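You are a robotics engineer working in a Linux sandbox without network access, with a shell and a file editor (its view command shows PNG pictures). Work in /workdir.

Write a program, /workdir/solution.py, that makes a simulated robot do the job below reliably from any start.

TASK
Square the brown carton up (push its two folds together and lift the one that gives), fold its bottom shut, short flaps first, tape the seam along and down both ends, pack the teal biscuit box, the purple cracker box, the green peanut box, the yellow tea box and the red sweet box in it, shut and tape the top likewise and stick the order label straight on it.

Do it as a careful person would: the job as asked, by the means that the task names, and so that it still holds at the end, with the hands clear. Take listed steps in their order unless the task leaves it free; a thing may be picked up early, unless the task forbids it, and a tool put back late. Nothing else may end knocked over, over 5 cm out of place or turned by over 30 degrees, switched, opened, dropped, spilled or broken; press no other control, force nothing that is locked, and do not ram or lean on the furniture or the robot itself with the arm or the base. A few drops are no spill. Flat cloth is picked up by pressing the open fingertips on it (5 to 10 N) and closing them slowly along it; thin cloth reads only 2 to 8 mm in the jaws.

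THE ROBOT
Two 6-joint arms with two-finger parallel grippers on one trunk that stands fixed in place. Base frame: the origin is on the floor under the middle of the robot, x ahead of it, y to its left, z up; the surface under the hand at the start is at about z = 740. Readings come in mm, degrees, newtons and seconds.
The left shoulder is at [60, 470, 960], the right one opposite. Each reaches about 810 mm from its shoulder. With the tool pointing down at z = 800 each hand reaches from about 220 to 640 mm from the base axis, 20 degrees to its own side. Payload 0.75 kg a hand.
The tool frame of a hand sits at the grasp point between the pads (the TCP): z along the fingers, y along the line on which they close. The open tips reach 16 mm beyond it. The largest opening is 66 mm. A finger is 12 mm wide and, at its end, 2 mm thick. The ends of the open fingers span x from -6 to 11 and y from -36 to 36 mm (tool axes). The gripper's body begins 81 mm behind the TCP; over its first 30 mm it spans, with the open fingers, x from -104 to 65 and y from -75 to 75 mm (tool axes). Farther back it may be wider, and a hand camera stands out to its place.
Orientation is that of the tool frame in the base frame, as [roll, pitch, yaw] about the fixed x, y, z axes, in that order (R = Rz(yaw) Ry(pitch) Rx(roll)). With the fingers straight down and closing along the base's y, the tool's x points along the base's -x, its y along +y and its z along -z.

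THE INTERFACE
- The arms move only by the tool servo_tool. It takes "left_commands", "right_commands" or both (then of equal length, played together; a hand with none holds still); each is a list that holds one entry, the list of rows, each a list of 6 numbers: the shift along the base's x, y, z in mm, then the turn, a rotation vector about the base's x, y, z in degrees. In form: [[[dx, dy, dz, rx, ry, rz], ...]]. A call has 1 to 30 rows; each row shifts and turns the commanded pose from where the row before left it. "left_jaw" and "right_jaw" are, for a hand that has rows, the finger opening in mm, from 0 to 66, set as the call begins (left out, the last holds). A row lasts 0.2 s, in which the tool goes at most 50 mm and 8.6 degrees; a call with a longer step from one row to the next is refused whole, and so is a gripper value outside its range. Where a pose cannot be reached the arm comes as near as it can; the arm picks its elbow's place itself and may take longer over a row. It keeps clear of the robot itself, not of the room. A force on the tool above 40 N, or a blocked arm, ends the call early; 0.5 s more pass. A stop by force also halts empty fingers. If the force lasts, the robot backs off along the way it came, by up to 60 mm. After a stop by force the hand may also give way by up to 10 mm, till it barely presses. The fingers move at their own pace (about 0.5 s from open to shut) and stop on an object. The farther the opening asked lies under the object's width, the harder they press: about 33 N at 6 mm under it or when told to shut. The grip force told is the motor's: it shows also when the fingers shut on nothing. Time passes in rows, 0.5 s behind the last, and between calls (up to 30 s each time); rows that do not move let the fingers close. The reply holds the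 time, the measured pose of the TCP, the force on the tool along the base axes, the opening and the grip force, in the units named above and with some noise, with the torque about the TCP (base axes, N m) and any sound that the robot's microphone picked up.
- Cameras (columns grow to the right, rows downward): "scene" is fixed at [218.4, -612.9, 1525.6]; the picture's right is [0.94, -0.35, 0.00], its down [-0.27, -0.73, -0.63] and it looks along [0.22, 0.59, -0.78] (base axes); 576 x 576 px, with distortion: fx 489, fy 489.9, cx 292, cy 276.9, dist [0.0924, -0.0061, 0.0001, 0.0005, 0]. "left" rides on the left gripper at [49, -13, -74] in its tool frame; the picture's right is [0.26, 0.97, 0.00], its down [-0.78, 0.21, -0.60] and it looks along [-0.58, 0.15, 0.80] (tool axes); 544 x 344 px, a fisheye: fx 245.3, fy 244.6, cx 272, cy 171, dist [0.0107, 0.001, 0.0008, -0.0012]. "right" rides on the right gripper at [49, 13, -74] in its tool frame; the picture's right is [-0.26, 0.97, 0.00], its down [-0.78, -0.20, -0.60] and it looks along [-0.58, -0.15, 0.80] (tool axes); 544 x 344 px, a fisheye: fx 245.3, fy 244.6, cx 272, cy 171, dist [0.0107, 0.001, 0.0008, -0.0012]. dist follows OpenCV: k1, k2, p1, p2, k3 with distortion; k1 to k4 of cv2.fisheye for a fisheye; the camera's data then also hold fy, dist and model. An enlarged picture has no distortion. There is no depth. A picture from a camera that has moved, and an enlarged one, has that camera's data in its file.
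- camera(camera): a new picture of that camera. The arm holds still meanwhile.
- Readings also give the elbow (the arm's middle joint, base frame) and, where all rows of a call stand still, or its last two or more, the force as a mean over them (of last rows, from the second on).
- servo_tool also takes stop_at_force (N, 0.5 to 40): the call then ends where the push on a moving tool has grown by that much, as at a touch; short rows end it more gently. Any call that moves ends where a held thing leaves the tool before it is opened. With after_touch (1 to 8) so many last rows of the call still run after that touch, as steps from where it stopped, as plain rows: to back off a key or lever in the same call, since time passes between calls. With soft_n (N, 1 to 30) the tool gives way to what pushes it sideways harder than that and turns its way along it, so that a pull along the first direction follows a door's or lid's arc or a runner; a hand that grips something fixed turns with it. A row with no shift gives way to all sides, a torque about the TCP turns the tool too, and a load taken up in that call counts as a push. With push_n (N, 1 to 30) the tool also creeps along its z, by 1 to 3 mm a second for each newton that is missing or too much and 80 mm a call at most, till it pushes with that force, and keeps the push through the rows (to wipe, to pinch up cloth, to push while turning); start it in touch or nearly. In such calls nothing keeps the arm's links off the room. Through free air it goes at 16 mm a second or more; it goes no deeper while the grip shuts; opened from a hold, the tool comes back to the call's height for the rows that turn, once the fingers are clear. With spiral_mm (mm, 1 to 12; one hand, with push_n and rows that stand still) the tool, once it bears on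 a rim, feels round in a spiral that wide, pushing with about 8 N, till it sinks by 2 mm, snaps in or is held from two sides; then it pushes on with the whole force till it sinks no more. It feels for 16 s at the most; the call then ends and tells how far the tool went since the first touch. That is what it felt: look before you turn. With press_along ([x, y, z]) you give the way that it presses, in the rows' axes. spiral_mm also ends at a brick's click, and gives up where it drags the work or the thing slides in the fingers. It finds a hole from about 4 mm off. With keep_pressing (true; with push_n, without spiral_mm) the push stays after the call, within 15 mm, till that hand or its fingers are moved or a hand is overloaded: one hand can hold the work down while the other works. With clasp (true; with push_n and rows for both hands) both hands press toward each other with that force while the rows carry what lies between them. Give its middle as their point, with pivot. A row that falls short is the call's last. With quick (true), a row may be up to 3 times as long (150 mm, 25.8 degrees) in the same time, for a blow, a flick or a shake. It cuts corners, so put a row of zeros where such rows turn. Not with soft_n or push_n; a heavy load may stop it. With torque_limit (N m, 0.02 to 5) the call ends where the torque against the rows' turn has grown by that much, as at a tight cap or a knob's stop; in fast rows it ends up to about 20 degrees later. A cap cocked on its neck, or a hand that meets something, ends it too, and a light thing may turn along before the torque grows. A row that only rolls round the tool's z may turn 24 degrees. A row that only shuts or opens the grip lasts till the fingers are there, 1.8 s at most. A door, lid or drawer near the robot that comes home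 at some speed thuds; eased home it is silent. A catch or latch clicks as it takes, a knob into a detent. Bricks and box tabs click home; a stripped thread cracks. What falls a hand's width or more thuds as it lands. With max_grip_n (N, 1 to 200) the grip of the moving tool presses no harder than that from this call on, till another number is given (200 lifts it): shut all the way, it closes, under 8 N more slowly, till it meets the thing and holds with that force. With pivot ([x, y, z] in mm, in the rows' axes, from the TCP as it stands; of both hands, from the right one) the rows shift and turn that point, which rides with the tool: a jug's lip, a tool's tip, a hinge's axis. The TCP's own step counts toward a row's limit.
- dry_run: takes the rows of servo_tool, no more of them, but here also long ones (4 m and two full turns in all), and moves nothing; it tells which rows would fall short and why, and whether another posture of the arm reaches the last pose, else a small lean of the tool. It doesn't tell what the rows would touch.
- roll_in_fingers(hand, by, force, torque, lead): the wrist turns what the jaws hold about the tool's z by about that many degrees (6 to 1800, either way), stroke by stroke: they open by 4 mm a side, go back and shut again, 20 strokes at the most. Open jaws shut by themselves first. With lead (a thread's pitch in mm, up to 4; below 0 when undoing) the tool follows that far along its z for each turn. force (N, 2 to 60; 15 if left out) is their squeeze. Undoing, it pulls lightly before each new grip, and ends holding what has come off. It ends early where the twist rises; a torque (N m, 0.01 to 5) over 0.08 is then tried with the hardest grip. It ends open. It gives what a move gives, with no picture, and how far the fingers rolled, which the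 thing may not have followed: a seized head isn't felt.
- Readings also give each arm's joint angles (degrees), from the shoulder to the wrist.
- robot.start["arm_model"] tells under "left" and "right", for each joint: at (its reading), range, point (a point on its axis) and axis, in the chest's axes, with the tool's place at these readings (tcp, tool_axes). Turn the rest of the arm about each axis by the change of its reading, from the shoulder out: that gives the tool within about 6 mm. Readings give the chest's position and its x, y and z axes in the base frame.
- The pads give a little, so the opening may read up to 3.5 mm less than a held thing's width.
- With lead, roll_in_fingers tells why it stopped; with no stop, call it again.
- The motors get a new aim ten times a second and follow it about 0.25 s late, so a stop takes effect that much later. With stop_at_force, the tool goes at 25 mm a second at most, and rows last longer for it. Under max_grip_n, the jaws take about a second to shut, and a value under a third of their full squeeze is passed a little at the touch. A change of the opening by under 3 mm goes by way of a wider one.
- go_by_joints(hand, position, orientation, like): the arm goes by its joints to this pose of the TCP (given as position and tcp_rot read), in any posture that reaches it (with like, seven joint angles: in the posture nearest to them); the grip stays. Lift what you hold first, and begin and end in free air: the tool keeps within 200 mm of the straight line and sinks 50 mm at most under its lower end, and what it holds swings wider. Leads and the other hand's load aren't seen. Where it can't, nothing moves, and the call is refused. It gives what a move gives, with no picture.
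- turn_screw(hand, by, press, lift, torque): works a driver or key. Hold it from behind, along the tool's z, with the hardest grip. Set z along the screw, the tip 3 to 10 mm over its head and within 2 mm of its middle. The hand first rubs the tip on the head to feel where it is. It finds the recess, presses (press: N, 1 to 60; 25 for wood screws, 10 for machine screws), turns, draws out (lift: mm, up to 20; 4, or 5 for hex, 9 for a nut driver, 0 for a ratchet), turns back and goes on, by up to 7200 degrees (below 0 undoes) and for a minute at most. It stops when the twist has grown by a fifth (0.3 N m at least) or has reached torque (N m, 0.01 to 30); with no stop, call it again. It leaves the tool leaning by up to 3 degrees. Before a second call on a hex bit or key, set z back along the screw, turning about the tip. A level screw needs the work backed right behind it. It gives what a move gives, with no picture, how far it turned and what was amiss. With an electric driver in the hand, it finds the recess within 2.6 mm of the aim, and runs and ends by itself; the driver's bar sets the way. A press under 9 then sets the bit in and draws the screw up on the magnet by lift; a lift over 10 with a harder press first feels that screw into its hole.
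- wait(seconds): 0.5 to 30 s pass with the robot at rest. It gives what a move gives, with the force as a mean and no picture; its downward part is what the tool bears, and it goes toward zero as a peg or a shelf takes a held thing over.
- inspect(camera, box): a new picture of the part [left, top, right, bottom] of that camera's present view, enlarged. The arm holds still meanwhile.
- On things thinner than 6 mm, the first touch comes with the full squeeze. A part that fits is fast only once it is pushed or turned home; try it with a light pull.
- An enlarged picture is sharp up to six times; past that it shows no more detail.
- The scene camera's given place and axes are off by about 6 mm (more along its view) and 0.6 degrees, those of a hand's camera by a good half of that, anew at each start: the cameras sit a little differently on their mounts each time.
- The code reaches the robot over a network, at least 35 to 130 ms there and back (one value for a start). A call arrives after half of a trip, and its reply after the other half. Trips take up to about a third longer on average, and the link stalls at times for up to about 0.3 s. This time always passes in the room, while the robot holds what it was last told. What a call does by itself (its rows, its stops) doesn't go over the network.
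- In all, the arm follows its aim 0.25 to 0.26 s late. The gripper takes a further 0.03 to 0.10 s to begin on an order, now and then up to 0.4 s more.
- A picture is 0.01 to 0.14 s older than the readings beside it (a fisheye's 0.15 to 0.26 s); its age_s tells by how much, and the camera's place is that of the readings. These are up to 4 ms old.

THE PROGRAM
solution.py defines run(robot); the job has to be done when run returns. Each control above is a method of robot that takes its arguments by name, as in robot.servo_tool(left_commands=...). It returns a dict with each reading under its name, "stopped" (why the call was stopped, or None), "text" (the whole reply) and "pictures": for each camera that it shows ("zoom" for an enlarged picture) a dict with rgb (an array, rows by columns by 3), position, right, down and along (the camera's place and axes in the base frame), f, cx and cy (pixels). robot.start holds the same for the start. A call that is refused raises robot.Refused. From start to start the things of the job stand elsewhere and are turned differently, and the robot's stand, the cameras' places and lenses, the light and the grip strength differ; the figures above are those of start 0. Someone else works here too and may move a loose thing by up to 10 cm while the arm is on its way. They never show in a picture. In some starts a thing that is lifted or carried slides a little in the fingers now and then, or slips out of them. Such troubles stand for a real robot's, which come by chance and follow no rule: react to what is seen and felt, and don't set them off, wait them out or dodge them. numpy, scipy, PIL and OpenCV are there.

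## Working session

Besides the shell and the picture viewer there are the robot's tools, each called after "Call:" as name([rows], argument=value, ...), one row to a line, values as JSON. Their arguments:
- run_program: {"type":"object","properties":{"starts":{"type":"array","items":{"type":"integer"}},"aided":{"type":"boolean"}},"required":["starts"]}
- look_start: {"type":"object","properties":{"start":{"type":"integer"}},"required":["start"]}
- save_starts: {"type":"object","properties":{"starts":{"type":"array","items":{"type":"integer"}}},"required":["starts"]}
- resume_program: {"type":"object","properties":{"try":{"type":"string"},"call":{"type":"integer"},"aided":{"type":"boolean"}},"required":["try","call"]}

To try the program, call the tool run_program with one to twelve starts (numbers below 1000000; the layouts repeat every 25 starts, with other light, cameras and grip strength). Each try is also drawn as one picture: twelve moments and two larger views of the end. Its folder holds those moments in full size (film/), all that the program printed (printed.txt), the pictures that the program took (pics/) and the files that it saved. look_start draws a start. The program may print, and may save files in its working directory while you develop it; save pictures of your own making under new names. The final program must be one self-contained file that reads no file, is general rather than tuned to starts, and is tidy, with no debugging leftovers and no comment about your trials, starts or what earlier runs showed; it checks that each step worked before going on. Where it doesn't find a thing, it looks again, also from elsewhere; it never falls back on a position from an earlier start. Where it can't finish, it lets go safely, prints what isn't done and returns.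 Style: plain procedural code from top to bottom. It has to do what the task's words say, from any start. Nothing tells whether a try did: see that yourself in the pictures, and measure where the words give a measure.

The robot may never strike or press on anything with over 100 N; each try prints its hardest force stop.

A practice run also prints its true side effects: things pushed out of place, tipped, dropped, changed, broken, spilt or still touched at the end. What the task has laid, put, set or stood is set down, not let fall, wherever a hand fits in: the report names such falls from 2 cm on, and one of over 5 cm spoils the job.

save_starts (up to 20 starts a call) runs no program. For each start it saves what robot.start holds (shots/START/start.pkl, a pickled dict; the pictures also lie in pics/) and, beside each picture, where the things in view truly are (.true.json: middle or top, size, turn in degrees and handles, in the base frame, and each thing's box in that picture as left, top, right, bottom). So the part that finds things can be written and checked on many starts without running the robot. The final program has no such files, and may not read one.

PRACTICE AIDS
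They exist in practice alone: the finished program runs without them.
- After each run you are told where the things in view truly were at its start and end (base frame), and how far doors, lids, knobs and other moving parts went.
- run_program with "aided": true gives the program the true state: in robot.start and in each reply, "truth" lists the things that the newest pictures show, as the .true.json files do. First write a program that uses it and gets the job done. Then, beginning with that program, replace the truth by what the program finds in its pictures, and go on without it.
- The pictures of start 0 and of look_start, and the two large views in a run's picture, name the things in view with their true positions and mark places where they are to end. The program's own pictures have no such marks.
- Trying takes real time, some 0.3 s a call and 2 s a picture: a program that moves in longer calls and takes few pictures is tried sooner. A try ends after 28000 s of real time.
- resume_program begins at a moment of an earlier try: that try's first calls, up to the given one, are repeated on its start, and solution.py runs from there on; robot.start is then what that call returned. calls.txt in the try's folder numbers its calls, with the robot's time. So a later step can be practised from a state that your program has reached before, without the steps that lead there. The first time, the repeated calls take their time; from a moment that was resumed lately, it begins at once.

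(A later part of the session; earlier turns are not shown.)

```bash
cd /workdir; cat src/70_tape.py src/88_places.py src/90_run.py
```

```text
# ---------------------------------------------------------------- taping

HANDLE = vec(-37.3, -17.7, -16.4)
GUN_HELD = pose((-50, -17.7, -6), ry(-50) @ aim(0, 0, 180))  # lifted, it swings till its handle rests on the hand


def gun_load(held):
    """The gun as a load, given the tool's pose in the gun's frame."""
    to_tool = inverse(held)
    return load_of("gun", placed(to_tool, GUN), 5.5, apply(to_tool, (20, 0, 0)), apply(to_tool, ROLLER), seat=-1)


SEATED_GUN = gun_load(GUN_HELD)


def gun_options(G, heights=(110, 45, 0)):
    """The fingers astride the front of the handle; a little askew where the wrist needs that."""
    options = []
    for pitch, lean, turn in itertools.product((33, 22), (0, -6, 6, -11, 11), (0, -5, 5)):
        grasp = tip(HANDLE, rz(turn) @ rx(lean) @ ry(-pitch) @ aim(0, 0, 180), vec(0, 0, 16))
        options.append(option([shifted(G @ grasp, UP * up) for up in heights], (33 - pitch) / 5 + abs(lean) / 2 + abs(turn) / 2, grasp=grasp))
    return options


def put_gun_back():
    home = S.home["gun"]
    above = approach("right", gun_options(home, (115, 75)), 22, "the gun's place", least=-3)
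    T = home @ above.grasp
    run_way("right", above.way[1])
    settle("right", within=4)
    run_way("right", shifted(T, UP * 45), speed=15)
    S.load["right"] = EMPTY
    note_place("gun", S.home.pop("gun"))
    run_regardless("right", [pressing(shifted(T, UP * 25), UP * 3), pressing(shifted(T, UP * 2), UP)], speed=6, hold=2)
    run_way("right", goal("right"), 50, hold=2)
    run_way("right", shifted(T, UP * 60), speed=15)


def gun_at(carton, held, u, above, lean):
    """The tool pose that has the roller's axis over the seam, this far above the top, with the gun leaning along it."""
    R = carton.pose[:3, :3] @ ry(-lean) @ np.column_stack([(0, 0, -1), (-1, 0, 0), (0, 1, 0)])
    return tip(apply(carton.pose, (u, 0, carton.legs + HEIGHT + above)), R, ROLLER) @ held


def holds_gun():
    return 16 < opening("right") < 30


def fetch_gun():
    """Gripped lightly, the gun swings to its seat as it is lifted."""
    T = close_in("right", "gun", gun_options(S.place["gun"]), 50).way[-1]
    S.mislaid.add("gun")
    run_way("right", shifted(T, UP * 40), speed=20)
    settle("right")
    run_way("right", T, speed=12)
    run_way("right", T, 0, hold=6, max_grip_n=18)
    mark("gun gripped")
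    if not holds_gun():
        raise Trouble("the fingers missed the gun's handle")
    S.home.setdefault("gun", S.place["gun"])
    take_up("right", SEATED_GUN, GUN_HELD)
    run_way("right", shifted(T, UP * 125), speed=12)
    run_way("right", goal("right"), 0, hold=2, max_grip_n=200)
    mark("gun lifted")
    measure_gun()


def measure_gun():
    """Finds how the gun sits in the hand."""
    guess = where("right") @ inverse(S.held)
    sights = sights_of(views_of(apply(guess, ROLL), 420), "gun")
    found = fit(sights, gun_model(), guess, (14, 14, 21), 7, guess @ pose(S.held[:3, 3], rx(90)))
    if not holds_gun() or found.parts[0][0] < 0.35:
        raise Trouble("the gun does not sit properly in the hand")
    S.held = inverse(found.pose) @ where("right")
    S.load["right"] = gun_load(S.held)


def taping_way(carton, held):
    """Up the right end, along the seam and down the left end, hopping over the edges: the stages of the gun's way."""
    wall = HALF_LONG + ROLLER_RADIUS
    stages = dict(start=[(-wall - 30, -25, 8), (-wall - 14, -47, 8)], first_end=[(-wall, -47, 8), (-wall, -7, 8)],
                  hop_up=[(-wall - 4, -3, 8), (-wall - 3, 27, 3), (-101, 27, 0)], first_half=[(-101, 12, 0), (-50, 12, 0)],
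                  second_half=[(0, 12, 0), (98, 12, 0)],
                  hop_down=[(98, 22, 0), *((108, 22, lean) for lean in (-10, -22, -34, -46, -58)), (wall + 7, 16, -58), (wall + 7, -7, -58)],
                  last_end=[(wall, -7, -58), (wall, -42, -58)], cut=[(wall, -42, lean) for lean in (-49, -40, -32)],
                  away=[(wall + 40, -40, -32), (wall + 30, 50, -25), (40, 70, 0)])
    return SimpleNamespace(**{name: [gun_at(carton, held, *place) for place in places] for name, places in stages.items()})


def taping_options(carton, held=GUN_HELD):
    return [option([T for stage in vars(taping_way(carton, held)).values() for T in stage])]


def steadying_options(carton):
    """The left hand's closed fingertips on the far edge of the top, clear of the gun."""
    return [option([on_top(carton, 60, -62, above, towards, tilt) for above in (45, 6, 0)], abs(towards - 130) / 3 + (tilt - 58) / 2)
            for towards in (120, 130, 140) for tilt in (58, 66)]


def tape_seam():
    def roll(stage, force, speed):
        run_way("right", [pressing(T, force) for T in stage], speed=speed, turn=5, hold=1)

    def measured_way():
        measure_gun()
        return taping_way(S.carton, S.held)

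    approach("right", taping_options(S.carton, S.held), opening("right"), "the seam", ["carton", "left"], least=-5)
    look_again("carton")
    way, u = measured_way(), S.carton.pose[:3, 0]
    mark("gun ready")
    run_way("right", way.start, speed=20)
    settle("right")
    run_way("right", way.first_end[0], speed=4)
    roll(way.first_end[:1], u * 9, 4)
    mark("touch")
    roll(way.first_end[1:], u * 9, 5)
    mark("first end")
    run_way("right", way.hop_up, speed=6)
    way = measured_way()
    run_way("right", shifted(way.hop_up[-1], -UP * 5), speed=6)
    settle("right")
    roll(way.first_half[:1], -UP * 8, 4)
    mark("landed")
    roll(way.first_half[1:], -UP * 8, 8)
    mark("first half")
    if norm(apply(where("right") - goal("right"), S.load["right"].contact)) > 18:
        raise Trouble("the roller did not get on to the carton's top")
    run_way("left", [goal("left"), shifted(goal("left"), UP * 30)], speed=15)
    steady = approach("left", steadying_options(S.carton), 0, "the carton's top", ["carton", "right"]).way
    run_way("left", [steady[1], pressing(steady[2], -UP * 18)], speed=10)
    mark("steady")
    roll(way.second_half, -UP * 8, 8)
    mark("second half")
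    run_way("right", way.hop_down, speed=6)
    way = measured_way()
    run_way("right", way.hop_down[-1], speed=6)
    settle("right")
    roll(way.last_end[:1], -u * 10, 4)
    mark("touch")
    roll(way.last_end[1:], -u * 10, 5)
    mark("last end")
    roll(way.cut, -u * 8, 5)
    mark("cut")
    run_way("right", way.away[0], speed=8)
    run_way("right", way.away[1:], speed=20)
    mark("away")
    run_way("left", steady[::-1], speed=20)


def bare_places():
    """Where along the seam and down the ends the pictures show no tape."""
    views, top, bare = views_near("carton"), S.carton.pose @ pose(UP * (S.carton.legs + HEIGHT)), []
    places = {"middle of the seam": (top, -45, 45)}
    for side, T in (("left", top), ("right", top @ pose(R=rz(180)))):
        places |= {f"{side} part of the seam": (T, 60, 100), f"{side} end": (T @ pose((HALF_LONG, 0, 0), ry(90)), 14, 34)}
    for what, (face, start, end) in places.items():
        def contrasts():
            return [contrast for view in views if (contrast := tape_shows(view, face, start, end)) is not None]

        if max(contrasts(), default=0) < TAPE_CONTRAST:
            views += peer(apply(face, (start, 0, 0)), face[:3, 2])
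        if max(contrasts(), default=1) < TAPE_CONTRAST:
            bare.append(what)
    return bare


# ---------------------------------------------------------------- where the carton should stand

CLOSING_TURNS, SQUARE_TURNS = (130, 136, 142, 148), (80, 90, 100)


def task(arm, options, jaw, ignore=("carton",), load=EMPTY, least=0):
    best = choose(arm, options, jaw, [*ignore, *ARMS], load, least)
    return best.score if best else -math.inf


def task_scores(carton, tasks):
    """The scores that the tasks would have if the carton stood so, one after the other."""
    scores, blocks = tasks(carton), carton_blocks(carton)
    while True:
        noted, S.room["carton"] = S.room["carton"], blocks
        score, S.room["carton"] = next(scores, None), noted
        if score is None:
            return
        yield score


def rating(carton, tasks):
    """The score of the hardest of the tasks."""
    worst = math.inf
    for score in task_scores(carton, tasks):
        if (worst := min(worst, score)) == -math.inf:
            break
    return worst


def taping_tasks(carton):
    yield task("right", taping_options(carton), 22, ("carton", "gun"), SEATED_GUN)
    yield task("left", steadying_options(carton), 0)
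    yield task("left", holding_options(carton), 62)
    yield task("right", gun_options(S.place["gun"]), 50, ("gun", "table"))


def closing_tasks(carton):
    """Folding the flaps turns the carton a little and draws it towards the robot."""
    yield from taping_tasks(carton)
    for side in (NEAR, FAR):
        yield task("right", long_flap_options(carton, side), 36)
    for side in (LEFT_END, RIGHT_END):
        yield task("right", short_flap_options(carton, side), 66)
    for turn in (-4, 4):
        yield max(min(taping_tasks(standing(carton.pose @ pose((0, 15, 0), rz(turn)), carton.legs))), 5)


def ready_for(packers):
    return [name for name in BOXES if name in S.room and packer_for(name, S.place[name], packers, 10)]


def packing_tasks(carton):
    """Better the more boxes can be packed from where they lie, and if the carton can be closed on the spot."""
    packers = packers_of(carton)
    yield 10 * len(ready_for(packers)) + 10 * len(packers) + 0.6 * max(0, rating(carton, closing_tasks)) if packers else -math.inf


def labelling_tasks(carton):
    yield task("left", dabbing_options(carton), 44)
    yield max(min(task("right", laying_options(carton, peeling.roll), 0), task("right", [peeling], 24, ("label",)))
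              for peeling in peeling_options(S.place["label"]))


def ranked_places(start, turns, shape, tasks):
    """Places for a carton with these legs and flaps, the best for the tasks first. A place is rated only as far as needed."""
    queue = []
    for k, (x, y, turn) in enumerate(itertools.product((375, 395, 415, 435), range(-270, 131, 20), turns)):
        carton = standing(on_table(x, y, turn), *shape)
        room = free_round("carton", carton_blocks(carton))
        if room > 15 and y < S.leftmost - 60:
            penalty = norm((carton.pose - start)[:3, 3]) / 70 + abs(x - 410) / 12 - min(room, 45) / 4
            heapq.heappush(queue, (-math.inf, k, penalty, carton.pose, task_scores(carton, tasks)))
    while queue:
        cost, k, penalty, place, scores = heapq.heappop(queue)
        if (score := next(scores, None)) is None:
            yield place
        elif score > -math.inf:
            heapq.heappush(queue, (max(cost, penalty - score), k, penalty, place, scores))


def best_place(start, turns, shape, tasks, can_bring, preferred=None):
    """The best place among those that the carton can be brought to, if possible a preferred one."""
    ranked = filter(can_bring, ranked_places(start, turns, shape, tasks))
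    best = next(ranked, None)
    if best is None:
        raise Trouble("there is no good place for the carton")
    return next(filter(preferred, itertools.islice(itertools.chain([best], ranked), 25)), best) if preferred else best


def can_clasp(poses, drivers, pivots, low=60, wide=HALF_WIDE):
    """Whether the hands can take the carton through these poses, in which it reaches this low and this wide."""
    swept = [b for C in poses[1:] for b in placed(C, [between((-HALF_LONG, -wide, -low), (HALF_LONG, wide, 0))])]
    return free_round("carton", swept) > 0 and task("left", drivers, 60) > 0 and task("right", pivots, 0, least=3) > -8


def standing_place(tube):
    return best_place(tube.pose, CLOSING_TURNS, (LEGS,), closing_tasks, lambda place: task("right", standing_options(tube, place), 50) > 0)


def can_turn_over(carton, place):
    poses, drivers, pivots = turning_options(carton, place)
    return can_clasp(poses[:-2], drivers, pivots, 125, 105)


def can_slide(carton, place):
    return norm(difference(carton.pose, place)) > 15 and can_clasp(*sliding_options(carton, place))


def boxes_beyond_reach(place):
    """The boxes that the hands do not get at, one after the other, if the open carton stands there."""
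    noted, S.room = S.room, {**S.room, "carton": carton_blocks(standing(place, 0))}
    while name := next((name for name in BOXES if name in S.room and (can_grip(name) or best_pull(name))), None):
        del S.room[name]
    left_over, S.room = BOXES.keys() & S.room.keys(), noted
    return left_over


def reaching_tasks(carton):
    yield 20 if (packers := packers_of(carton)) else -math.inf
    beyond = boxes_beyond_reach(carton.pose)
    yield 16 + 4 * bool(ready_for(packers)) - 4 * len(beyond) if len(beyond) + len(S.packed) < len(BOXES) else -math.inf


def packing_place(carton):
    return best_place(carton.pose, CLOSING_TURNS + SQUARE_TURNS, (0,), packing_tasks, functools.partial(can_turn_over, carton),
                      lambda place: not boxes_beyond_reach(place))


def shove_for(tasks, turns):
    carton = S.carton
    slide_carton(best_place(carton.pose, turns, (carton.legs, carton.flaps), tasks, functools.partial(can_slide, carton)))


def make_room_for(tasks, turns):
    """Shoves the carton to a better place, unless the tasks can be done where it stands."""
    if rating(S.carton, tasks) < 4:
        shove_for(tasks, turns)


# ---------------------------------------------------------------- the job

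def recover(arms=ARMS):
    """After a mishap the hands get clear, put back what they carry and park; then what has gone astray is looked for."""
    for arm in arms:
        name = S.load[arm].name
        if name in (*BOXES, "gun") and opening(arm) < 12:
            below = where(arm) @ inverse(S.held)
            S.load[arm] = EMPTY
            note_place(name, on_table(*below[:2, 3], turn_of(below), S.place[name][2, 3] - TABLE))
            S.mislaid.add(name)
        if not parked(arm):
            back_off(arm)
    for arm in arms:
        name = S.load[arm].name
        if name == "gun":
            put_gun_back()
        elif name in BOXES:
            put_box(arm, name, [from_above(S.place[name] @ S.held)])
    park(*arms)
    for name in sorted(S.mislaid):
        if name in BOXES and distances(middle_of(name)[None], stacked(S.room["carton"])).min() < 60 and S.carton.legs == 0:
            if lies_in_carton(name, peer(middle_of("carton"), UP)):
                S.packed.append(name)
                S.mislaid.remove(name)
                del S.room[name]
                continue
        find(name)


def attempt(step, tries, arms=ARMS):
    for k in range(1, tries + 1):
        try:
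            if k > 1:
                recover(arms)
            return step()
        except Trouble as trouble:
            if k == tries:
                raise
            print(f"Trying again: {trouble}.")


def erect():
    for _ in range(8):
        park(*ARMS)
        find("carton")
        if S.carton.legs:
            return
        if S.carton.angle > 72:
            stand_up(standing_place(S.carton))
        elif S.carton.angle > 15 or (better := squaring_place(S.carton)) is S.carton:
            square_up()
        elif better:
            drag_tube(better.pose)
        else:
            clear_left_fold()
    raise Trouble("the carton does not stand yet")


def fold_flaps():
    """Folds the short flaps, then the long ones, which the left hand goes on holding."""
    find("carton")
    if min(S.carton.flaps[:2]) < 80:
        make_room_for(closing_tasks, CLOSING_TURNS)
    for side in (RIGHT_END, LEFT_END) * 2:
        if S.carton.flaps[side] < 80:
            fold_short_flap(side)
            find("carton")
    if min(S.carton.flaps[:2]) == 0:
        raise Trouble("a short flap stands open")
    make_room_for(taping_tasks, CLOSING_TURNS)
    fold_long_flap(NEAR)
    find("carton")
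    if S.carton.flaps[NEAR] == 0:
        note_carton(with_flaps(S.carton, {RIGHT_END: 70, LEFT_END: 70}))
        raise Trouble("the short flaps are in the way of the long ones")
    fold_long_flap(FAR)
    hold_flaps()
    find("carton")
    if min(S.carton.flaps[2:]) < 80:
        raise Trouble("a long flap stands open")


def seal():
    """Shuts the flaps and tapes them. Tells where tape is missing afterwards."""
    attempt(fold_flaps, 5)
    attempt(fetch_gun, 4, ["right"])
    tape_seam()
    put_gun_back()
    park(*ARMS)
    find("carton")
    if min(S.carton.flaps[2:]) < 80:
        raise Trouble("the tape does not hold the flaps")
    return bare_places()


def close_and_tape():
    if attempt(seal, 3):
        S.doubts += [f"no tape was seen on the {place}" for place in attempt(seal, 2)]


def turn_upright():
    find("carton")
    if S.carton.legs:
        turn_over(packing_place(S.carton))
        park(*ARMS)
        find("carton")
    if S.carton.legs:
        raise Trouble("the carton is still bottom up")


def pack():
    while len(S.packed) < len(BOXES):
        pack_box()
    park(*ARMS)


def fetch_label():
    find("carton")
    make_room_for(labelling_tasks, SQUARE_TURNS + (110, 120))
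    peel_label()


def stick_label():
    if S.load["right"].name:
        lay_label()
    smooth_label()
    park(*ARMS)


def label():
    attempt(fetch_label, 4)
    attempt(stick_label, 3)
    find("carton")
    if not label_is_straight():
        S.doubts.append("the label was not seen straight on the carton")


def run(robot):
    steps = [("finding the things", lambda: attempt(find_everything, 2)), ("squaring the carton up", lambda: attempt(erect, 12)),
             ("shutting and taping its bottom", close_and_tape), ("turning it over", lambda: attempt(turn_upright, 3)),
             ("packing the boxes", lambda: attempt(pack, 14)), ("shutting and taping its top", close_and_tape), ("labelling it", label)]
    take_over(robot)
    try:
        while steps:
            steps[0][1]()
            del steps[0]
    except Trouble as trouble:
        print(f"Stopped: {trouble}. Not done: {', '.join(what for what, _ in steps)}.")
        S.mislaid.clear()
        with contextlib.suppress(Trouble):
            recover()
    for doubt in S.doubts:
        print(f"Not confirmed: {doubt}.")
```

```bash
cd /workdir; cat src/80_pack.py src/85_label.py; sed -n '/^def views_of/,$p' src/20_calib.py | head -90
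```

```text
# ---------------------------------------------------------------- packing

GRIP_DEPTH, GRIP_INSET, PACK_TILT = 10, 15, 26
UNDERSIDE = vec(12.3, 0, 0)


def box_grasp(name, turn, along, tilt, roll=0, depth=GRIP_DEPTH):
    """The tool pose in a box's frame."""
    return pose(R=rz(turn)) @ tip(vec(along, 0, S.sizes[name][2] / 2 - depth), aim(0, tilt, roll))


def from_above(T, cost=0.0, **more):
    return option([shifted(T, UP * 55 - T[:3, 2] * 15), T], cost, **more)


def packing_grasps(name, T):
    grasps = [(box_grasp(name, turn, S.sizes[name][0] / 2 - GRIP_INSET, tilt), tilt) for turn in (0, 180) for tilt in (14, 20, 26)]
    return [from_above(T @ grasp, (tilt - 14) / 3, grasp=grasp) for grasp, tilt in grasps]


def jaw_for(name):
    return min(66, S.sizes[name][1] + 20)


def holds_box(arm, name):
    return -5 < opening(arm) - S.sizes[name][1] < 3


def pick_box(arm, name, options):
    """Grips the box in the best of these ways and lifts it."""
    park(ARMS[arm == "left"])
    best = close_in(arm, name, options, jaw_for(name))
    above, T = best.way
    S.mislaid.add(name)
    run_way(arm, shifted(T, UP * 20))
    settle(arm)
    run_way(arm, T, speed=10)
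    if (where(arm) - T)[2, 3] < 5:
        settle(arm)
        run_way(arm, goal(arm), 0, hold=3)
    mark("gripped")
    if not holds_box(arm, name):
        raise Trouble(f"the fingers missed the {name} box")
    to_tool = inverse(best.grasp)
    take_up(arm, load_of(name, [block(to_tool, S.sizes[name])], 1, to_tool[:3, 3]), best.grasp)
    run_way(arm, above, speed=18)
    mark("lifted")
    if not holds_box(arm, name):
        raise Trouble(f"the {name} box slipped in the fingers")


def put_box(arm, name, places):
    best = approach(arm, places, opening(arm), f"a place for the {name} box", least=-2)
    T = best.way[1]
    run_way(arm, shifted(T, UP * 12))
    settle(arm)
    run_regardless(arm, shifted(T, -UP), speed=8, hold=1)
    S.load[arm] = EMPTY
    note_place(name, T @ inverse(S.held))
    run_way(arm, goal(arm), jaw_for(name), hold=2)
    run_way(arm, best.way[0], speed=20)


def packer_for(name, T, packers, least):
    """The arm that can grip a box lying so in the way that packing needs, if there is one."""
    ranked = [(best.score, arm) for arm in packers if (best := choose(arm, packing_grasps(name, T), jaw_for(name), [name, *ARMS], least=5))]
    return max(ranked)[1] if ranked and max(ranked)[0] > least else None


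def handy_places(name, carrier, packers):
    """Places on the table from which the box can be packed, the likeliest first."""
    places = []
    for arm, x, y, swing in itertools.product(packers, range(345, 630, 35), range(-330, 340, 35), (0, -25, 25)):
        reach = [norm((x, y) - SHOULDER[a][:2]) for a in (arm, carrier)]
        T = on_table(x, y, heading((x, y) - SHOULDER[arm][:2]) + swing, S.sizes[name][2] / 2)
        if max(reach) < 690 and y < S.leftmost and (room := free_round(name, [block(T, S.sizes[name])])) > 20:
            places.append((sum(max(0, r - 540) for r in reach) + abs(swing) - 2 * min(room, 50), T))
    return (T for _, T in sorted(places, key=lambda place: place[0]) if packer_for(name, T, packers, 16))


def any_grasps(name, T):
    grasps = [(box_grasp(name, turn, along * S.sizes[name][0], tilt, roll, 14), tilt / 15 + abs(along) * 4)
              for turn in (0, 180) for along in (0, -0.3) for tilt in (0, 18, 34, 48) for roll in (0, 180)]
    return [from_above(T @ grasp, cost, grasp=grasp) for grasp, cost in grasps]


def carry_nearer(name, packers):
    """Carries the box to a handy place, if a hand can grip it where it lies."""
    ranked = [(best.score, arm, best) for arm in ARMS for grasp in any_grasps(name, S.place[name])
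              if (best := choose(arm, [grasp], jaw_for(name), [name, *ARMS], least=5))]
    places = {arm: list(itertools.islice(handy_places(name, arm, packers), 80)) for arm in {entry[1] for entry in ranked}}
    for _, arm, grasp in sorted(ranked, key=lambda entry: -entry[0]):
        ends = [from_above(T @ pose(R=rz(turn)) @ grasp.grasp, k / 5) for k, T in enumerate(places[arm]) for turn in (0, 180)]
        end = choose(arm, ends, jaw_for(name), [name, *ARMS], least=8)
        if end:
            pick_box(arm, name, [option(grasp.way, grasp=grasp.grasp)])
            put_box(arm, name, [option(end.way)])
            return True
    return False


def can_grip(name):
    return any(choose(arm, any_grasps(name, S.place[name]), jaw_for(name), [name, *ARMS], least=5) for arm in ARMS)


@functools.cache
def within_reach(name, x, y, turn):
    """Whether a hand could grip the box there if nothing else were on the table."""
    grasps, things = any_grasps(name, on_table(x, y, turn, S.sizes[name][2] / 2)), [*BOXES, "carton", *ARMS]
    return any(choose(arm, grasps, jaw_for(name), things, least=5) for arm in ARMS)


def pulling_options(arm, name):
    """The fingers' undersides bear on a far edge of the box's top and pull it to where it can be gripped, or at least nearer."""
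    T, size = S.place[name], S.sizes[name]
    outwards, options = heading(T[:3, 3] - SHOULDER[arm]), []
    for side, slant, distance in itertools.product(range(4), (0, -18, 18, -35, 35), (45, 80, 120)):
        edge = T @ pose(R=rz(90 * side)) @ pose((size[side % 2] / 2, 0, size[2] / 2))
        pull = rz(turn_of(edge) + slant)[:, 0] * -distance
        before, after = (norm((T[:3, 3] + step - SHOULDER[arm])[:2]) for step in (0, pull))
        if abs(wrap(turn_of(edge) - outwards)) > 75 or before > 780 or after < 400:
            continue
        room = free_round(name, [block(shifted(T, pull * t), size) for t in (0.25, 0.5, 0.75, 1)])
        if room < 6 or not ((handy := within_reach(name, *np.round((T[:3, 3] + pull)[:2]), round(turn_of(T)))) or after < before - 35):
            continue
        cost = max(after - 540, 0) / 4 - min(room, 25) / 2 + distance / 20 + abs(slant) / 8 - 30 * handy
        for along, swing, tilt in itertools.product((0, -0.28, 0.28), (0, -20, 20), (38, 46, 54, 62, 69)):
            press = tip(apply(edge, (0, along * size[1 - side % 2], 0)), aim(outwards + swing, tilt), UNDERSIDE)
            askew, end = abs(wrap(turn_of(edge) - outwards - swing)), shifted(press, pull)
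            if askew < 60:
                way = [shifted(press, UP * 40), press, end, shifted(end, UP * 50)]
                options.append(option(way, cost + askew / 10 + abs(along) * 12 + max(0, tilt - 50) / 2, arm=arm))
    return options


def best_pull(name):
    pulls = [best for arm in ARMS if (best := choose(arm, pulling_options(arm, name), 4, [name, *ARMS]))]
    return best_of(pulls) if pulls else None


def pull_nearer(name):
    """Pulls the box nearer, if a hand can do that."""
    if not (best := best_pull(name)):
        return False
    arm = best.arm
    park(ARMS[arm == "left"])
    _, press, end, away = close_in(arm, name, [option(best.way)], 4).way
    pull = (end - press)[:3, 3]
    S.mislaid.add(name)
    run_way(arm, shifted(press, UP * 14))
    settle(arm)
    run_way(arm, [press, pressing(press, -UP * 5)], speed=6, hold=1)
    mark("pressed")
    run_way(arm, pressing(end, unit(pull) * 2 - UP * 5), speed=10, hold=1)
    mark("dragged")
    run_way(arm, [end, away], speed=15)
    note_place(name, shifted(S.place[name], pull))
    find(name)
    return True


def next_box():
    """The next box to pack and the arm for it, after moving boxes or the carton where that is needed."""
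    names = [name for name in BOXES if name not in S.packed]
    for _ in range(10):
        packers = packers_of(S.carton)
        for group in (names[:-1], names[-1:]) if packers else ():
            for name in group:
                if arm := packer_for(name, S.place[name], packers, 10):
                    return name, arm
            awkward = [name for name in group if not packer_for(name, S.place[name], ARMS, 10)]
            if (any(carry_nearer(name, packers) for name in group) or any(carry_nearer(name, ARMS) for name in awkward)
                    or any(map(pull_nearer, awkward))):
                break
        else:
            shove_for(reaching_tasks, (90, 115, 136))
    raise Trouble("the hands cannot get at the remaining boxes")


def in_carton(carton, u, z):
    """The hand leans across the carton, so that its two cameras pass the long flaps."""
    return carton.pose @ tip(vec(u, -44, z), ry(-u / 5) @ aim(-90, PACK_TILT))


def packers_of(carton):
    way = [in_carton(carton, *place) for place in ((0, 262), (-37, 102), (-37, 57), (37, 57), (37, 102))]
    return [arm for arm in ARMS if choose(arm, [option(way)], 50, ["carton", *ARMS], least=0)]


def slot(widths):
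    """For the last of the boxes with these widths: where along the carton it is lowered, how far it pushes and where it stays.

    The hand fits only into the middle, so each box is lowered there and pushes the one before it aside. The fifth goes on top.
    """
    first, second, third = (widths + [0, 0])[:3]
    right, left = max(-37, first + second / 2 - 108.5), min(37, 108.5 - second - third / 2)
    gaps = [(right - second / 2 + face) / 2 for face in (34 - second / 2, left - 1 - third / 2)]
    return ((-30,) * 3, (29, right, 34), (gaps[0], left, left - 1), (gaps[1],) * 3, (0,) * 3)[len(widths) - 1]


def lies_in_carton(name, views):
    inside = S.carton.pose @ pose(UP * 55)
    return any(colour_area(view, name, inside, (HALF_LONG - 8, HALF_WIDE - 8)) > 500 for view in views)


def pack_box():
    name, arm = next_box()
    pick_box(arm, name, packing_grasps(name, S.place[name]))
    lowered, pushed, stays = slot([S.sizes[box][1] for box in S.packed + [name]])
    floor = 8 + (max(S.sizes[box][2] for box in S.packed[2:]) if len(S.packed) == 4 else 0)
    height = max(57, floor + 2 - apply(in_carton(standing(np.eye(4), 0), 0, 0), S.load[arm].points)[:, 2].min())
    way = [in_carton(S.carton, u, z) for u, z in ((0, 262), (lowered, height + 45), (lowered, height))]
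    _, inside, down = close_in(arm, "carton", [option(way)], opening(arm), least=-2).way
    settle(arm, within=4)
    run_way(arm, inside, speed=20)
    settle(arm)
    mark("in")
    run_regardless(arm, down, speed=8)
    mark("down")
    if pushed != lowered:
        run_regardless(arm, in_carton(S.carton, pushed, height), speed=8, hold=1)
        mark("pushed")
        run_regardless(arm, in_carton(S.carton, stays, height), speed=12)
    run_way(arm, goal(arm), S.sizes[name][1] + 11, hold=2)
    S.load[arm] = EMPTY
    S.packed.append(name)
    mark("released")
    run_way(arm, [in_carton(S.carton, stays, height + 45), in_carton(S.carton, 0, 235)], speed=25)
    views = views_near("carton")
    if not (lies_in_carton(name, views) or lies_in_carton(name, peer(middle_of("carton"), UP))):
        S.doubts.append(f"the {name} box was not seen in the carton")
    spot("carton", views)


# ---------------------------------------------------------------- labelling

PINCH, LABEL_PITCH, LABEL_ASIDE = 13, 26, 34
FREE_LENGTH = LABEL[0] - PINCH


def pinch(T, along, above, roll):
    """The fingers close one above the other, pointing along the x of this frame."""
    return T @ tip(vec(along, 0, above), aim(0, 90 - LABEL_PITCH, roll))


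def peeling_options(L):
    places = ((-45, 2), (0, 2), (-2, 18), (-18, 65), (-30, 110))
    return [option([pinch(L, PINCH - LABEL[0] / 2 + along, above, roll) for along, above in places], roll=roll) for roll in (90, -90)]


def label_place(carton):
    return carton.pose @ pose((0, LABEL_ASIDE, HEIGHT))


def laying_options(carton, roll):
    """The label's hanging end touches first; the fingers then swing down round that end."""
    arc = [(LABEL[0] / 2 - math.sqrt((FREE_LENGTH - 1.5) ** 2 - min(above, 64) ** 2), above) for above in (110, 72, 64, 48, 32, 20, 12)]
    return [option([pinch(label_place(carton), *place, roll) for place in arc + [(-70, 14), (-90, 60)]])]


def dab(carton, along, above, tilt):
    return label_place(carton) @ tip(vec(along, 0, above), aim(180, tilt))


def dabbing_options(carton):
    places = ((0, 70), (0, 0), (48, 0), (-48, 0))
    return [option([dab(carton, *place, tilt) for place in places], abs(tilt - 42) / 4, tilt=tilt) for tilt in (34, 42, 50, 58)]


def peel_label():
    best = close_in("right", "label", peeling_options(S.place["label"]), 24)
    before, at, *away = best.way
    run_way("right", before)
    settle("right")
    run_way("right", at, speed=10)
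    settle("right")
    run_way("right", at, 0, hold=3)
    mark("pinched")
    run_way("right", away, speed=8)
    mark("peeled")
    if spot("label", views_near("label"), (14, 14)):
        raise Trouble("the label stayed on its feeder")
    hanging = block(inverse(at) @ shifted(S.place["label"], vec(0, 0, -30)), (100, 76, 64))
    S.load["right"], S.pinch_roll = load_of("label", [hanging], 0, np.zeros(3)), best.roll


def press_label(tilt, *spots):
    for along in spots:
        run_way("left", [dab(S.carton, along, 11, tilt), pressing(dab(S.carton, along, 0, tilt), -UP * 10)], speed=10, hold=2)
        if along != spots[-1]:
            run_way("left", dab(S.carton, along, 11, tilt), speed=15)


def lay_label():
    """The left hand holds the label down while the right one lets go of it."""
    _, ready, *arc, out, away = close_in("right", "carton", laying_options(S.carton, S.pinch_roll), 0, least=-5).way
    run_way("right", ready)
    settle("right")
    mark("ready")
    S.load["right"] = EMPTY
    run_regardless("right", arc, speed=5, hold=2)
    mark("laid")
    press_label(approach("left", dabbing_options(S.carton), 44, "the label", ["carton", "right"]).tilt, 0)
    mark("held")
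    run_way("right", shifted(arc[-1], UP * 4), 8, hold=2)
    run_way("right", out, speed=5)
    mark("out")
    run_way("right", away)
    park("right")
    run_way("left", [goal("left"), shifted(goal("left"), UP * 70)], speed=20)


def smooth_label():
    tilt = approach("left", dabbing_options(S.carton), 44, "the label", ["carton"]).tilt
    press_label(tilt, -17, -34, -50, 17, 34, 50)
    run_way("left", dab(S.carton, 50, 70, tilt))
    mark("dabbed")


def label_is_straight():
    def shows(views):
        found = fit(sights_of(views, "carton"), label_model(False), label_place(S.carton), (28, 28, 20), 7)
        return found.parts[1][0] > 0.4 and abs(wrap(turn_of(found.pose) - turn_of(S.carton.pose))) < 6

    return shows(views_near("carton")) or shows(peer(label_place(S.carton)[:3, 3], UP))
def views_of(point, size):
    """New pictures from those cameras that have the place in sight. The hands' cameras lag."""
    views = [close_up(point, size)]
    for arm in ARMS:
        x, y, z = apply(inverse(where(arm)), point) - (49, 0, -74)
        if norm((x, y, z)) < 520 and unit((x, y, z)) @ (-0.58, -0.15 * MIRROR[arm], 0.8) > 0.55:
            call("wait", seconds=0.5)
            views.append(look(arm))
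    return views


def viewing_options(arm, point, normal):
    """Poses in which the hand's camera has a free view of a point on a surface that faces this way."""
    options, camera, things = [], vec(49, 13 * MIRROR[arm], -74), [b for blocks in S.room.values() for b in blocks]
    for towards, tilt, roll, distance in itertools.product(range(-180, 180, 30), (10, 30, 50), (0, 180), (210, 290)):
        R = aim(towards, tilt, roll)
        sight = R @ unit((-0.42, -0.11 * MIRROR[arm], 0.9))
        if -sight @ normal > 0.45 and not hidden(point - sight * distance, point[None], things, 25)[0]:
            options.append(option([tip(point - sight * distance, R, camera)], 25 * (1 + sight @ normal) + distance / 40))
    return options


def peer(point, normal):
    """Pictures of the point from nearby: one, from the idle hand that gets the best view of it, or none."""
    idle = [arm for arm in ARMS if not S.load[arm].name and not S.force[arm].any()]
    ranked = [(best.score, arm, best.first) for arm in idle if (best := choose(arm, viewing_options(arm, point, normal), 66, least=14))]
    if not ranked:
        return []
    _, arm, q = max(ranked)
    travel(arm, q, 66)
    call("wait", seconds=0.5)
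    view = look(arm)
    park(arm)
    return [view]
```

```bash
cd /workdir; cat dev/stubs.py dev/tail.py dev/sol.py dev/data.py dev/vis.py | cut -c1-220; ls runs/079_start118 runs/079_start118/film; ls runs/079_start118/pics | head -5; du -sh runs/079_start118
```

```text
# ======== dev helpers
def felt(arm): return np.array(S.reading[arm + "_contact_force"], float)
def mark(tag):
    if MOCK[0]: return
    show(tag, [a for a in ARMS if not parked(a)], S.carton.pose if 'carton' in vars(S) else np.eye(4))
    if MARK: MARK[0](tag)
MARK = []
def true_carton():
    K = carton_truth()
    if abs(K[2, 0]) < 0.7 or any(abs(v['now'] - 90) > 35 for k, v in TRUTH.items() if k == 'back wall'): return true_tube()
    W = work(K); legs = LEGS if K[2, 0] < 0 else 0; end = 'bottom' if legs else 'top'; c = standing(W, legs)
    for k, v in TRUTH.items():
        if end + ' flap' in k:
            p = apply(inverse(W), v['pivot']); c.flaps[(LEFT_END if p[0] > 0 else RIGHT_END) if abs(p[0]) > abs(p[1]) else (NEAR if p[1] > 0 else FAR)] = round(v['now'])
    return c
def true_place(name):
    t = next((v for k, v in TRUTH.items() if (k.startswith(name) and k.endswith('box')) or (name in ('gun', 'label') and k.endswith(name))), None)
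    return t and pose(t['centre'], rz(t['yaw'] + 90 * (name == 'label')))
def bshow():
    if MOCK[0] or not TRUTH: return
    W = S.carton.pose
    print('   boxes', ' '.join(f"{k.split()[0]} {apply(inverse(W), v['centre']).round().astype(int)} y{wrap(v['yaw'] - turn_of(W) - 90, 180):.0f} t{v['tilt']}" for k, v in TRUTH.items() if k.endswith('box') and norm(appl
def mock_width(arm):
    p = apply(goal(arm), [(0, 0, 6), FINGERTIP])
    if S.load[arm].name in (*BOXES, 'gun'): return opening(arm)
    for name, blocks in S.room.items():
        if (name in BOXES or name == 'gun') and distances(p, stacked(blocks)).min() < -3: return 22 if name == 'gun' else BOXES[name][1] - 2
    return 0
def why(arm, options, jaw, ignore=(), load=EMPTY, n=6):
    other = ARMS[arm == 'left']; room = {**S.room, other: arm_blocks(other, S.q[other], opening(other))}; out = []
    for k, o in enumerate(options):
        best = None
        for q in solutions(arm, o.way[0]):
            path = follow(arm, q, o.way)
            if path and (best is None or ease(path) > ease(best)): best = path
        if best is None:
            out.append((-99, f'{k}: no path; reachable ' + ''.join('y' if solutions(arm, T) else 'n' for T in o.way))); continue
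        P = np.array(best); c = {name: min(clearance(arm, q, stacked(b), jaw, load) for q in best) for name, b in room.items() if name not in ignore}
        out.append((min(ease(best), 8) + min(8, *c.values()), f"{k}: ease {ease(best):.0f} q {P.min(0).round().astype(int)}..{P.max(0).round().astype(int)} " + ' '.join(f'{a} {b:.0f}' for a, b in c.items() if b < 16)))
    for e, t in sorted(out, key=lambda x: -x[0])[:n]: print('   ', t)
_approach = approach
def approach(arm, options, jaw, what, ignore=(), least=3):
    try: return _approach(arm, options, jaw, what, ignore, least)
    except Trouble as e:
        if 'cannot get at' in str(e): why(arm, options, jaw, ignore, S.load[arm])
        raise
def true_tube():
    walls = {k: v for k, v in TRUTH.items() if k.endswith('wall')}
    k, b = next(iter(walls.items())); ax = vec(*b['axis']); yaw = heading(ax if ax[0] > 0 else -ax)
    angle = 180 - b['now'] if k == 'back wall' else b['now']
    if 'brown carton' in TRUTH: return lying(on_table(*TRUTH['brown carton']['centre'][:2], TRUTH['brown carton']['yaw'] + 90), angle)
    y = {'back wall': -150 * cos(angle), 'left wall': 110 - 75 * cos(angle) + 1.75 * sin(angle), 'right wall': -110 - 75 * cos(angle) - 1.75 * sin(angle)}[k]
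    return lying(on_table(*b['centre'][:2], yaw) @ pose((0, -y, 0)), angle)
def layout_room(n):
    d = pickle.load(open('/workdir/dev/layouts.pkl', 'rb'))[n % 25]
    S.room, S.place, S.sizes, S.packed, S.rivals, S.mislaid, S.home, S.doubts = furniture(), {}, dict(BOXES), [], [], set(), {}, []
    for k, T in d['boxes'].items(): note_place(k, T)
    note_place('label', d['L']); note_place('gun', d['G']); note_neighbours(); note_carton(lying(d['F'], 2))
    S.leftmost = max(S.place[k][1, 3] for k in BOXES) + 10; S.middle = d['L'][1, 3] + 145
    return d
def idle(n):
    S.offset, S.mount, S.trim, S.slack = ({arm: np.zeros(6) for arm in ARMS} for _ in range(4)); S.scene_error = np.zeros(6); S.random = np.random.default_rng(0)
    S.load = dict.fromkeys(ARMS, EMPTY); S.q = {a: PARK.copy() for a in ARMS}; S.parking = dict(S.q); S.reading = {a + '_gripper_width': 66 for a in ARMS}
    return layout_room(n)


# ======== dev tail
import atexit, pickle, glob, copy, sys
np.set_printoptions(precision=1, suppress=True, linewidth=200)
LOG = []
TRUTH = {}
MOCK = [False]
_call = call
def snapshot(): return {k: v if k in ('scene', 'random') else dict(v) if k in ('room', 'load') else copy.deepcopy(v) for k, v in vars(S).items() if k != 'robot'}
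def note(r):
    if 'truth' in r:
        TRUTH.clear(); TRUTH.update({t['name'].replace('brown carton ', ''): t for t in r['truth']})
def call(name, **kw):
    r = _call(name, **kw); note(r); LOG.append((name, kw, {**r, 'pictures': {k: {a: b for a, b in p.items() if a != 'rgb'} for k, p in r.get('pictures', {}).items()}}, snapshot()))
    if r.get('stopped'): print(f'  [{len(LOG)}] STOP', r['stopped'])
    return r
def save_log():
    if hasattr(S, 'scene'):
        for e in LOG:
            if 'scene' in e[3]: e[3]['scene'].maps = {}
    if not MOCK[0] and hasattr(S, 'robot'): pickle.dump((FIRST[0] or S.robot.start, LOG), open('log2.pkl', 'wb'))
FIRST = [None]
atexit.register(save_log)
def resume(robot, run, n):
    st, log = pickle.load(open(logfile(run), 'rb'))
    FIRST[0] = st; LOG[:] = log[:n]; vars(S).update(copy.deepcopy(log[n - 1][3])); S.robot = robot
    for e in LOG: note(e[2])
    vars(S).setdefault('load', dict.fromkeys(ARMS, EMPTY))
    if log[n - 1][2].get('stopped'):
        for a in ARMS:
            if a + '_commands' in log[n - 1][1]: restart_from_reading(a)
    if MOCK[0]: robot.sync(S, LOG)
def show(tag='', arms=ARMS, W=np.eye(4)):
    if MOCK[0]: return
    o = f"[{len(LOG)}] {tag}"
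    for a in arms:
        T = where(a); Wi = inverse(W); p = apply(Wi, apply(T, FINGERTIP)); g = apply(Wi, apply(goal(a), FINGERTIP))
        o += f" |{a[0].upper()} {p.round().astype(int)} e{(p - g).round().astype(int)} r{norm(difference(goal(a), T)[3:]):.0f} F{(Wi[:3, :3] @ felt(a)).round().astype(int)} w{opening(a):.0f}"
    for l in S.reading['text'].split('\n'):
        if not l.startswith(('time_s', 'left_', 'right_', 'chest', 'left joints', 'right joints', 'stops so far', 'stopped')) and l.strip(): o += ' >>' + l[:160]
    print(o)

def logfile(run, name='log2.pkl'): return (glob.glob(f'/workdir/runs/{run}/{name}') or sorted(glob.glob(f'/workdir/runs/{run}*/{name}')))[0]
def resume_old(robot, run, n):
    st, log = pickle.load(open(logfile(run, 'log.pkl'), 'rb'))
    vars(S).update(pickle.load(open(logfile('044_start2'), 'rb'))[1][-1][3]); S.robot = robot; FIRST[0] = st
    for name, kw, r, cmd in log[:n]:
        note(r)
        if 'left_position' in r: S.reading = r
    for a in ARMS: restart_from_reading(a)
    S.command = {a: log[n - 1][3][a].copy() for a in ARMS}
    LOG[:] = [(name, kw, r, snapshot()) for name, kw, r, cmd in log[:n]]
    if MOCK[0]: robot.sync(S, LOG)
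KP = {'brown carton': (0, 0, -76.75), 'back wall': (0, 0, 76.75), 'left wall': (0, 111.75, 0), 'right wall': (0, -111.75, 0)}
for _e, _s in (('bottom', -1), ('top', 1)):
    KP.update({f'front {_e} flap': (_s * 55.5, 0, -76.75), f'back {_e} flap': (_s * 55.5, 0, 76.75), f'left {_e} flap': (_s * 51.5, 111.75, 0), f'right {_e} flap': (_s * 51.5, -111.75, 0)})
def carton_truth():
    """x: towards the top end, y: towards the left wall, z: towards the back wall"""
    a = np.array([KP[k] for k in TRUTH if k in KP], float); b = np.array([v['pivot'] if 'flap' in k else v['centre'] for k, v in TRUTH.items() if k in KP], float)
    R = Rotation.align_vectors(b - b.mean(0), a - a.mean(0))[0].as_matrix()
    return pose(b.mean(0) - R @ a.mean(0), R)
def work(K):
    u = K[:3, 1] * vec(1, 1, 0); u = unit(u if u[1] > 0 else -u)
    return pose(vec(K[0, 3], K[1, 3], 740), rz(heading(u)))
def kshow():
    K = carton_truth()
    if not MOCK[0]:
        print(f'  K{len(LOG)}', K[:3, 3].round(), 'up', round(-K[2, 0], 2), 'h', round(heading(K[:3, 1])), ' '.join(f"{''.join(w[0] for w in k.split()) if 'wall' in k else k.split()[0][:2]+k.split()[1][0].upper()}={v['no
    return K
SCENE = []
def zoom(p, size=400):
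    if not SCENE:
        st = FIRST[0] or S.robot.start; SCENE.append(as_view('scene', st['pictures']['scene']))
    v = SCENE[0]; v.pose = stepped(v.given, S.scene_error)
    uv = project(v, p); h = min(size / 2 * v.focal[0] / norm(np.asarray(p) - v.pose[:3, 3]), 287)
    u, w = np.clip(uv, h, 576 - h)
    return as_view('scene', call('inspect', camera='scene', box=[int(u - h), int(w - h), int(u + h), int(w + h)])['pictures']['zoom'])
_spell = spell_out
def spell_out(starts, paths, speed, turn):
    rows = _spell(starts, paths, speed, turn)
    for a in rows if MOCK[0] and 'room' in vars(S) and not QUIET[0] else ():
        o = ''; other = ARMS[a == 'left']
        for name, blocks in {**S.room, **({} if other in rows else {other: arm_blocks(other, S.q[other], opening(other))})}.items():
            st = stacked(blocks); c = min(clearance(a, r[0], st, opening(a), S.load[a]) for r in rows[a])
            if c < 8 and not (name == 'carton' and c > -1.9 and c < 8 and any(norm(r[1]) for r in rows[a])): o += f' {name} {c:.0f}'
        if o: print(f'   call {len(LOG) + 1} {a}:{o}')
    return rows
QUIET = [False]
def gun_truth():
    t = TRUTH['red tape gun']; c = vec(*t['centre']); v = c - vec(*t['handles'][0]); y = where('right')[:3, 1] * np.sign(GUN_HELD[1, 1])
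    x = unit(v - y * (v @ y))
    return pose(c, np.column_stack([x, y, np.cross(x, y)]))
def gshow():
    if MOCK[0] or 'red tape gun' not in TRUTH: return S.grasp
    G = inverse(gun_truth()) @ where('right'); print('  tool in gun', G[:3, 3], 'beta', round(heading((-G[2, 2], G[0, 2]))), {k: v for k, v in TRUTH['red tape gun'].items() if k in ('yaw', 'tilt')}); return G
"""from sol import * : the program's functions for offline work"""
import glob as _g
for _f in sorted(_g.glob('/workdir/src/*.py'))+['/workdir/dev/tail.py','/workdir/dev/stubs.py']: exec(compile(open(_f).read(),_f,'exec'))
MOCK[0]=True
from PIL import Image
import json,time
def put(ims,cols=1,name='/workdir/view/m.png',scale=1):
    h=max(i.shape[0] for i in ims);w=max(i.shape[1] for i in ims);R=(len(ims)+cols-1)//cols
    M=np.zeros((h*R,w*cols,3),np.uint8)
    for k,i in enumerate(ims):
        if i.ndim==2: i=np.dstack([i]*3)
        M[k//cols*h:k//cols*h+i.shape[0],k%cols*w:k%cols*w+i.shape[1]]=i
    if scale!=1: M=cv2.resize(M,None,fx=scale,fy=scale,interpolation=cv2.INTER_AREA)
    Image.fromarray(M).save(name)
def getlog(run): return pickle.load(open(logfile(run),'rb'))
def logviews(log,final=None,run=None):
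    """views of all pictures in a log; final = state whose calibration to use"""
    V=[];files=sorted((f for f in _g.glob(f'/workdir/runs/{run}/pics/*.png') if '/000_' not in f),key=lambda f:int(f.split('/')[-1].split('_')[0]))
    for n,(name,kw,r,st) in enumerate(log):
        if name in('camera','inspect'):
            vars(S).update(st)
            if final: vars(S).update({k:copy.deepcopy(final[k]) for k in('offset','mount','scene_error')})
            key=kw['camera'] if name=='camera' else 'zoom';pic=dict(r['pictures'][key])
            if 'rgb' not in pic: pic['rgb']=np.array(Image.open(files[len(V)]).convert('RGB'))
            v=as_view(kw['camera'],pic);v.n=n+1;v.truth=r.get('truth');v.state=st;V.append(v)
    return V
from sol import *
RUNS=['077_start1','077_start2','077_start6','077_start24']+[f'078_start{n}' for n in (2,3,6,9,11,15,24)]
def groups(run):
    """(start, log, views, groups): a group is a run of pictures that ends at a tag"""
    st,log=getlog(run); V=logviews(log,log[-1][3],run); G=[]; cur=[]
    for v in V:
        if cur and v.n!=cur[-1].n+1: cur=[]
        cur.append(v)
        if 'tag' in v.state:
            t={}
            for w in cur: t.update({x['name'].replace('brown carton ',''):x for x in w.truth or []})
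            G.append(SimpleNamespace(tag=v.state['tag'],views=cur,state=v.state,truth=t,n=v.n,run=run)); cur=[]
    return st,log,V,G
def small(v,h=344): return cv2.resize(v.rgb,(h,h),interpolation=cv2.INTER_AREA) if v.camera=='scene' else v.rgb
from data import *
LAY=pickle.load(open('/workdir/dev/layouts.pkl','rb'))
def draw(view,model,T,col=(0,255,0),im=None,crop=None,size=340,ignore=None):
    im=view.rgb.copy() if im is None else im
    for kind,w,m in model.parts:
        P=apply(T,m[:,0]); vis=~hidden(apply(inverse(T),view.pose[:3,3]),m[:,0],model.blocks,2)
        for (u,v) in project(view,P[vis]):
            if kind=='edges' and 0<=u<im.shape[1]-1 and 0<=v<im.shape[0]-1: im[int(round(v)),int(round(u))]=col; im[int(round(v))+1 if v<im.shape[0]-2 else int(v),int(round(u))]=col
    return im
def around(view,im,point,mm,size=300):
    c=project(view,point); h=max(12,mm/2*view.focal[0]/norm(point-view.pose[:3,3]))
    M=np.array([[size/2/h,0,size/2-c[0]*size/2/h],[0,size/2/h,size/2-c[1]*size/2/h]])
    return cv2.warpAffine(im,M,(size,size),flags=cv2.INTER_CUBIC),M
def overlay(view,models,point,mm,size=300,text=''):
    im,M=around(view,view.rgb,point,mm,size)
    for model,T,col in models:
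        m=model.parts[0][2]; vis=~hidden(apply(inverse(T),view.pose[:3,3]),m[:,0],model.blocks,2)
        for u,v in project(view,apply(T,m[vis,0]))@M[:,:2].T+M[:,2]:
            if abs(u)<2000 and abs(v)<2000: cv2.circle(im,(int(round(u)),int(round(v))),1,col,-1)
    cv2.putText(im,text,(3,12),0,.42,(255,255,0),1)
    return im
def load(run):
    st,log,V,G=groups(run); n=int(run.split('start')[1])%25; d=LAY[n]
    balance_colours(V[:16],d['L'][1,3]+145); gains=S.gains
    cal=pickle.load(open(f'/tmp/cal_{run}.pkl','rb')) if glob.glob(f'/tmp/cal_{run}.pkl') else [log[-1][3][k] for k in('offset','mount','scene_error')]
    for v in V: v.pose=true_camera(v,*cal)
    return SimpleNamespace(cal=cal,st=st,log=log,V=V,G=G,n=n,d=d,gains=gains,run=run)
def enter(R,g):
    vars(S).update({k:(dict(v) if isinstance(v,dict) else v) for k,v in g.state.items()}); S.gains=R.gains
    if 'boxes' in g.state: old_state(g.state)
    S.offset,S.mount,S.scene_error=R.cal; TRUTH.clear(); TRUTH.update(g.truth)

OFF={1:(-1,-7),2:(5,-4),3:(3,-2),6:(-2,4),9:(6,-1),11:(6,-3),15:(-9,3),24:(10,2)}
def err(R,T,F,period=360):
    e=difference(T,F); return f"{e[0]-OFF[R.n][0]:3.0f},{e[1]-OFF[R.n][1]:3.0f},{wrap(e[5],period):4.1f}"

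def old_state(st):
    S.place={**st['boxes'],'gun':st['gun'],'label':st['label']}; S.rivals=[]; S.mislaid=set(); S.room['label']=S.room.pop('feeder')
    note_carton(st['carton'] if 'carton' in st else lying(st['tube'].pose,st['tube'].angle))
    S.load={a:SimpleNamespace(**{'name':None if not l.blocks else 'gun' if l.weight>4 else 'x',**vars(l)}) for a,l in st['load'].items()}
runs/079_start118:
calls.txt
film
film.png
log2.pkl
marks.txt
pics
printed.txt
solution.py

runs/079_start118/film:
00_0s.png
01_21s.png
02_70s.png
03_106s.png
04_137s.png
05_185s.png
06_240s.png
07_296s.png
08_372s.png
09_517s.png
10_533s.png
11_547s.png
000_left.json
000_left.png
000_right.json
000_right.png
000_scene.json
43M	runs/079_start118
```

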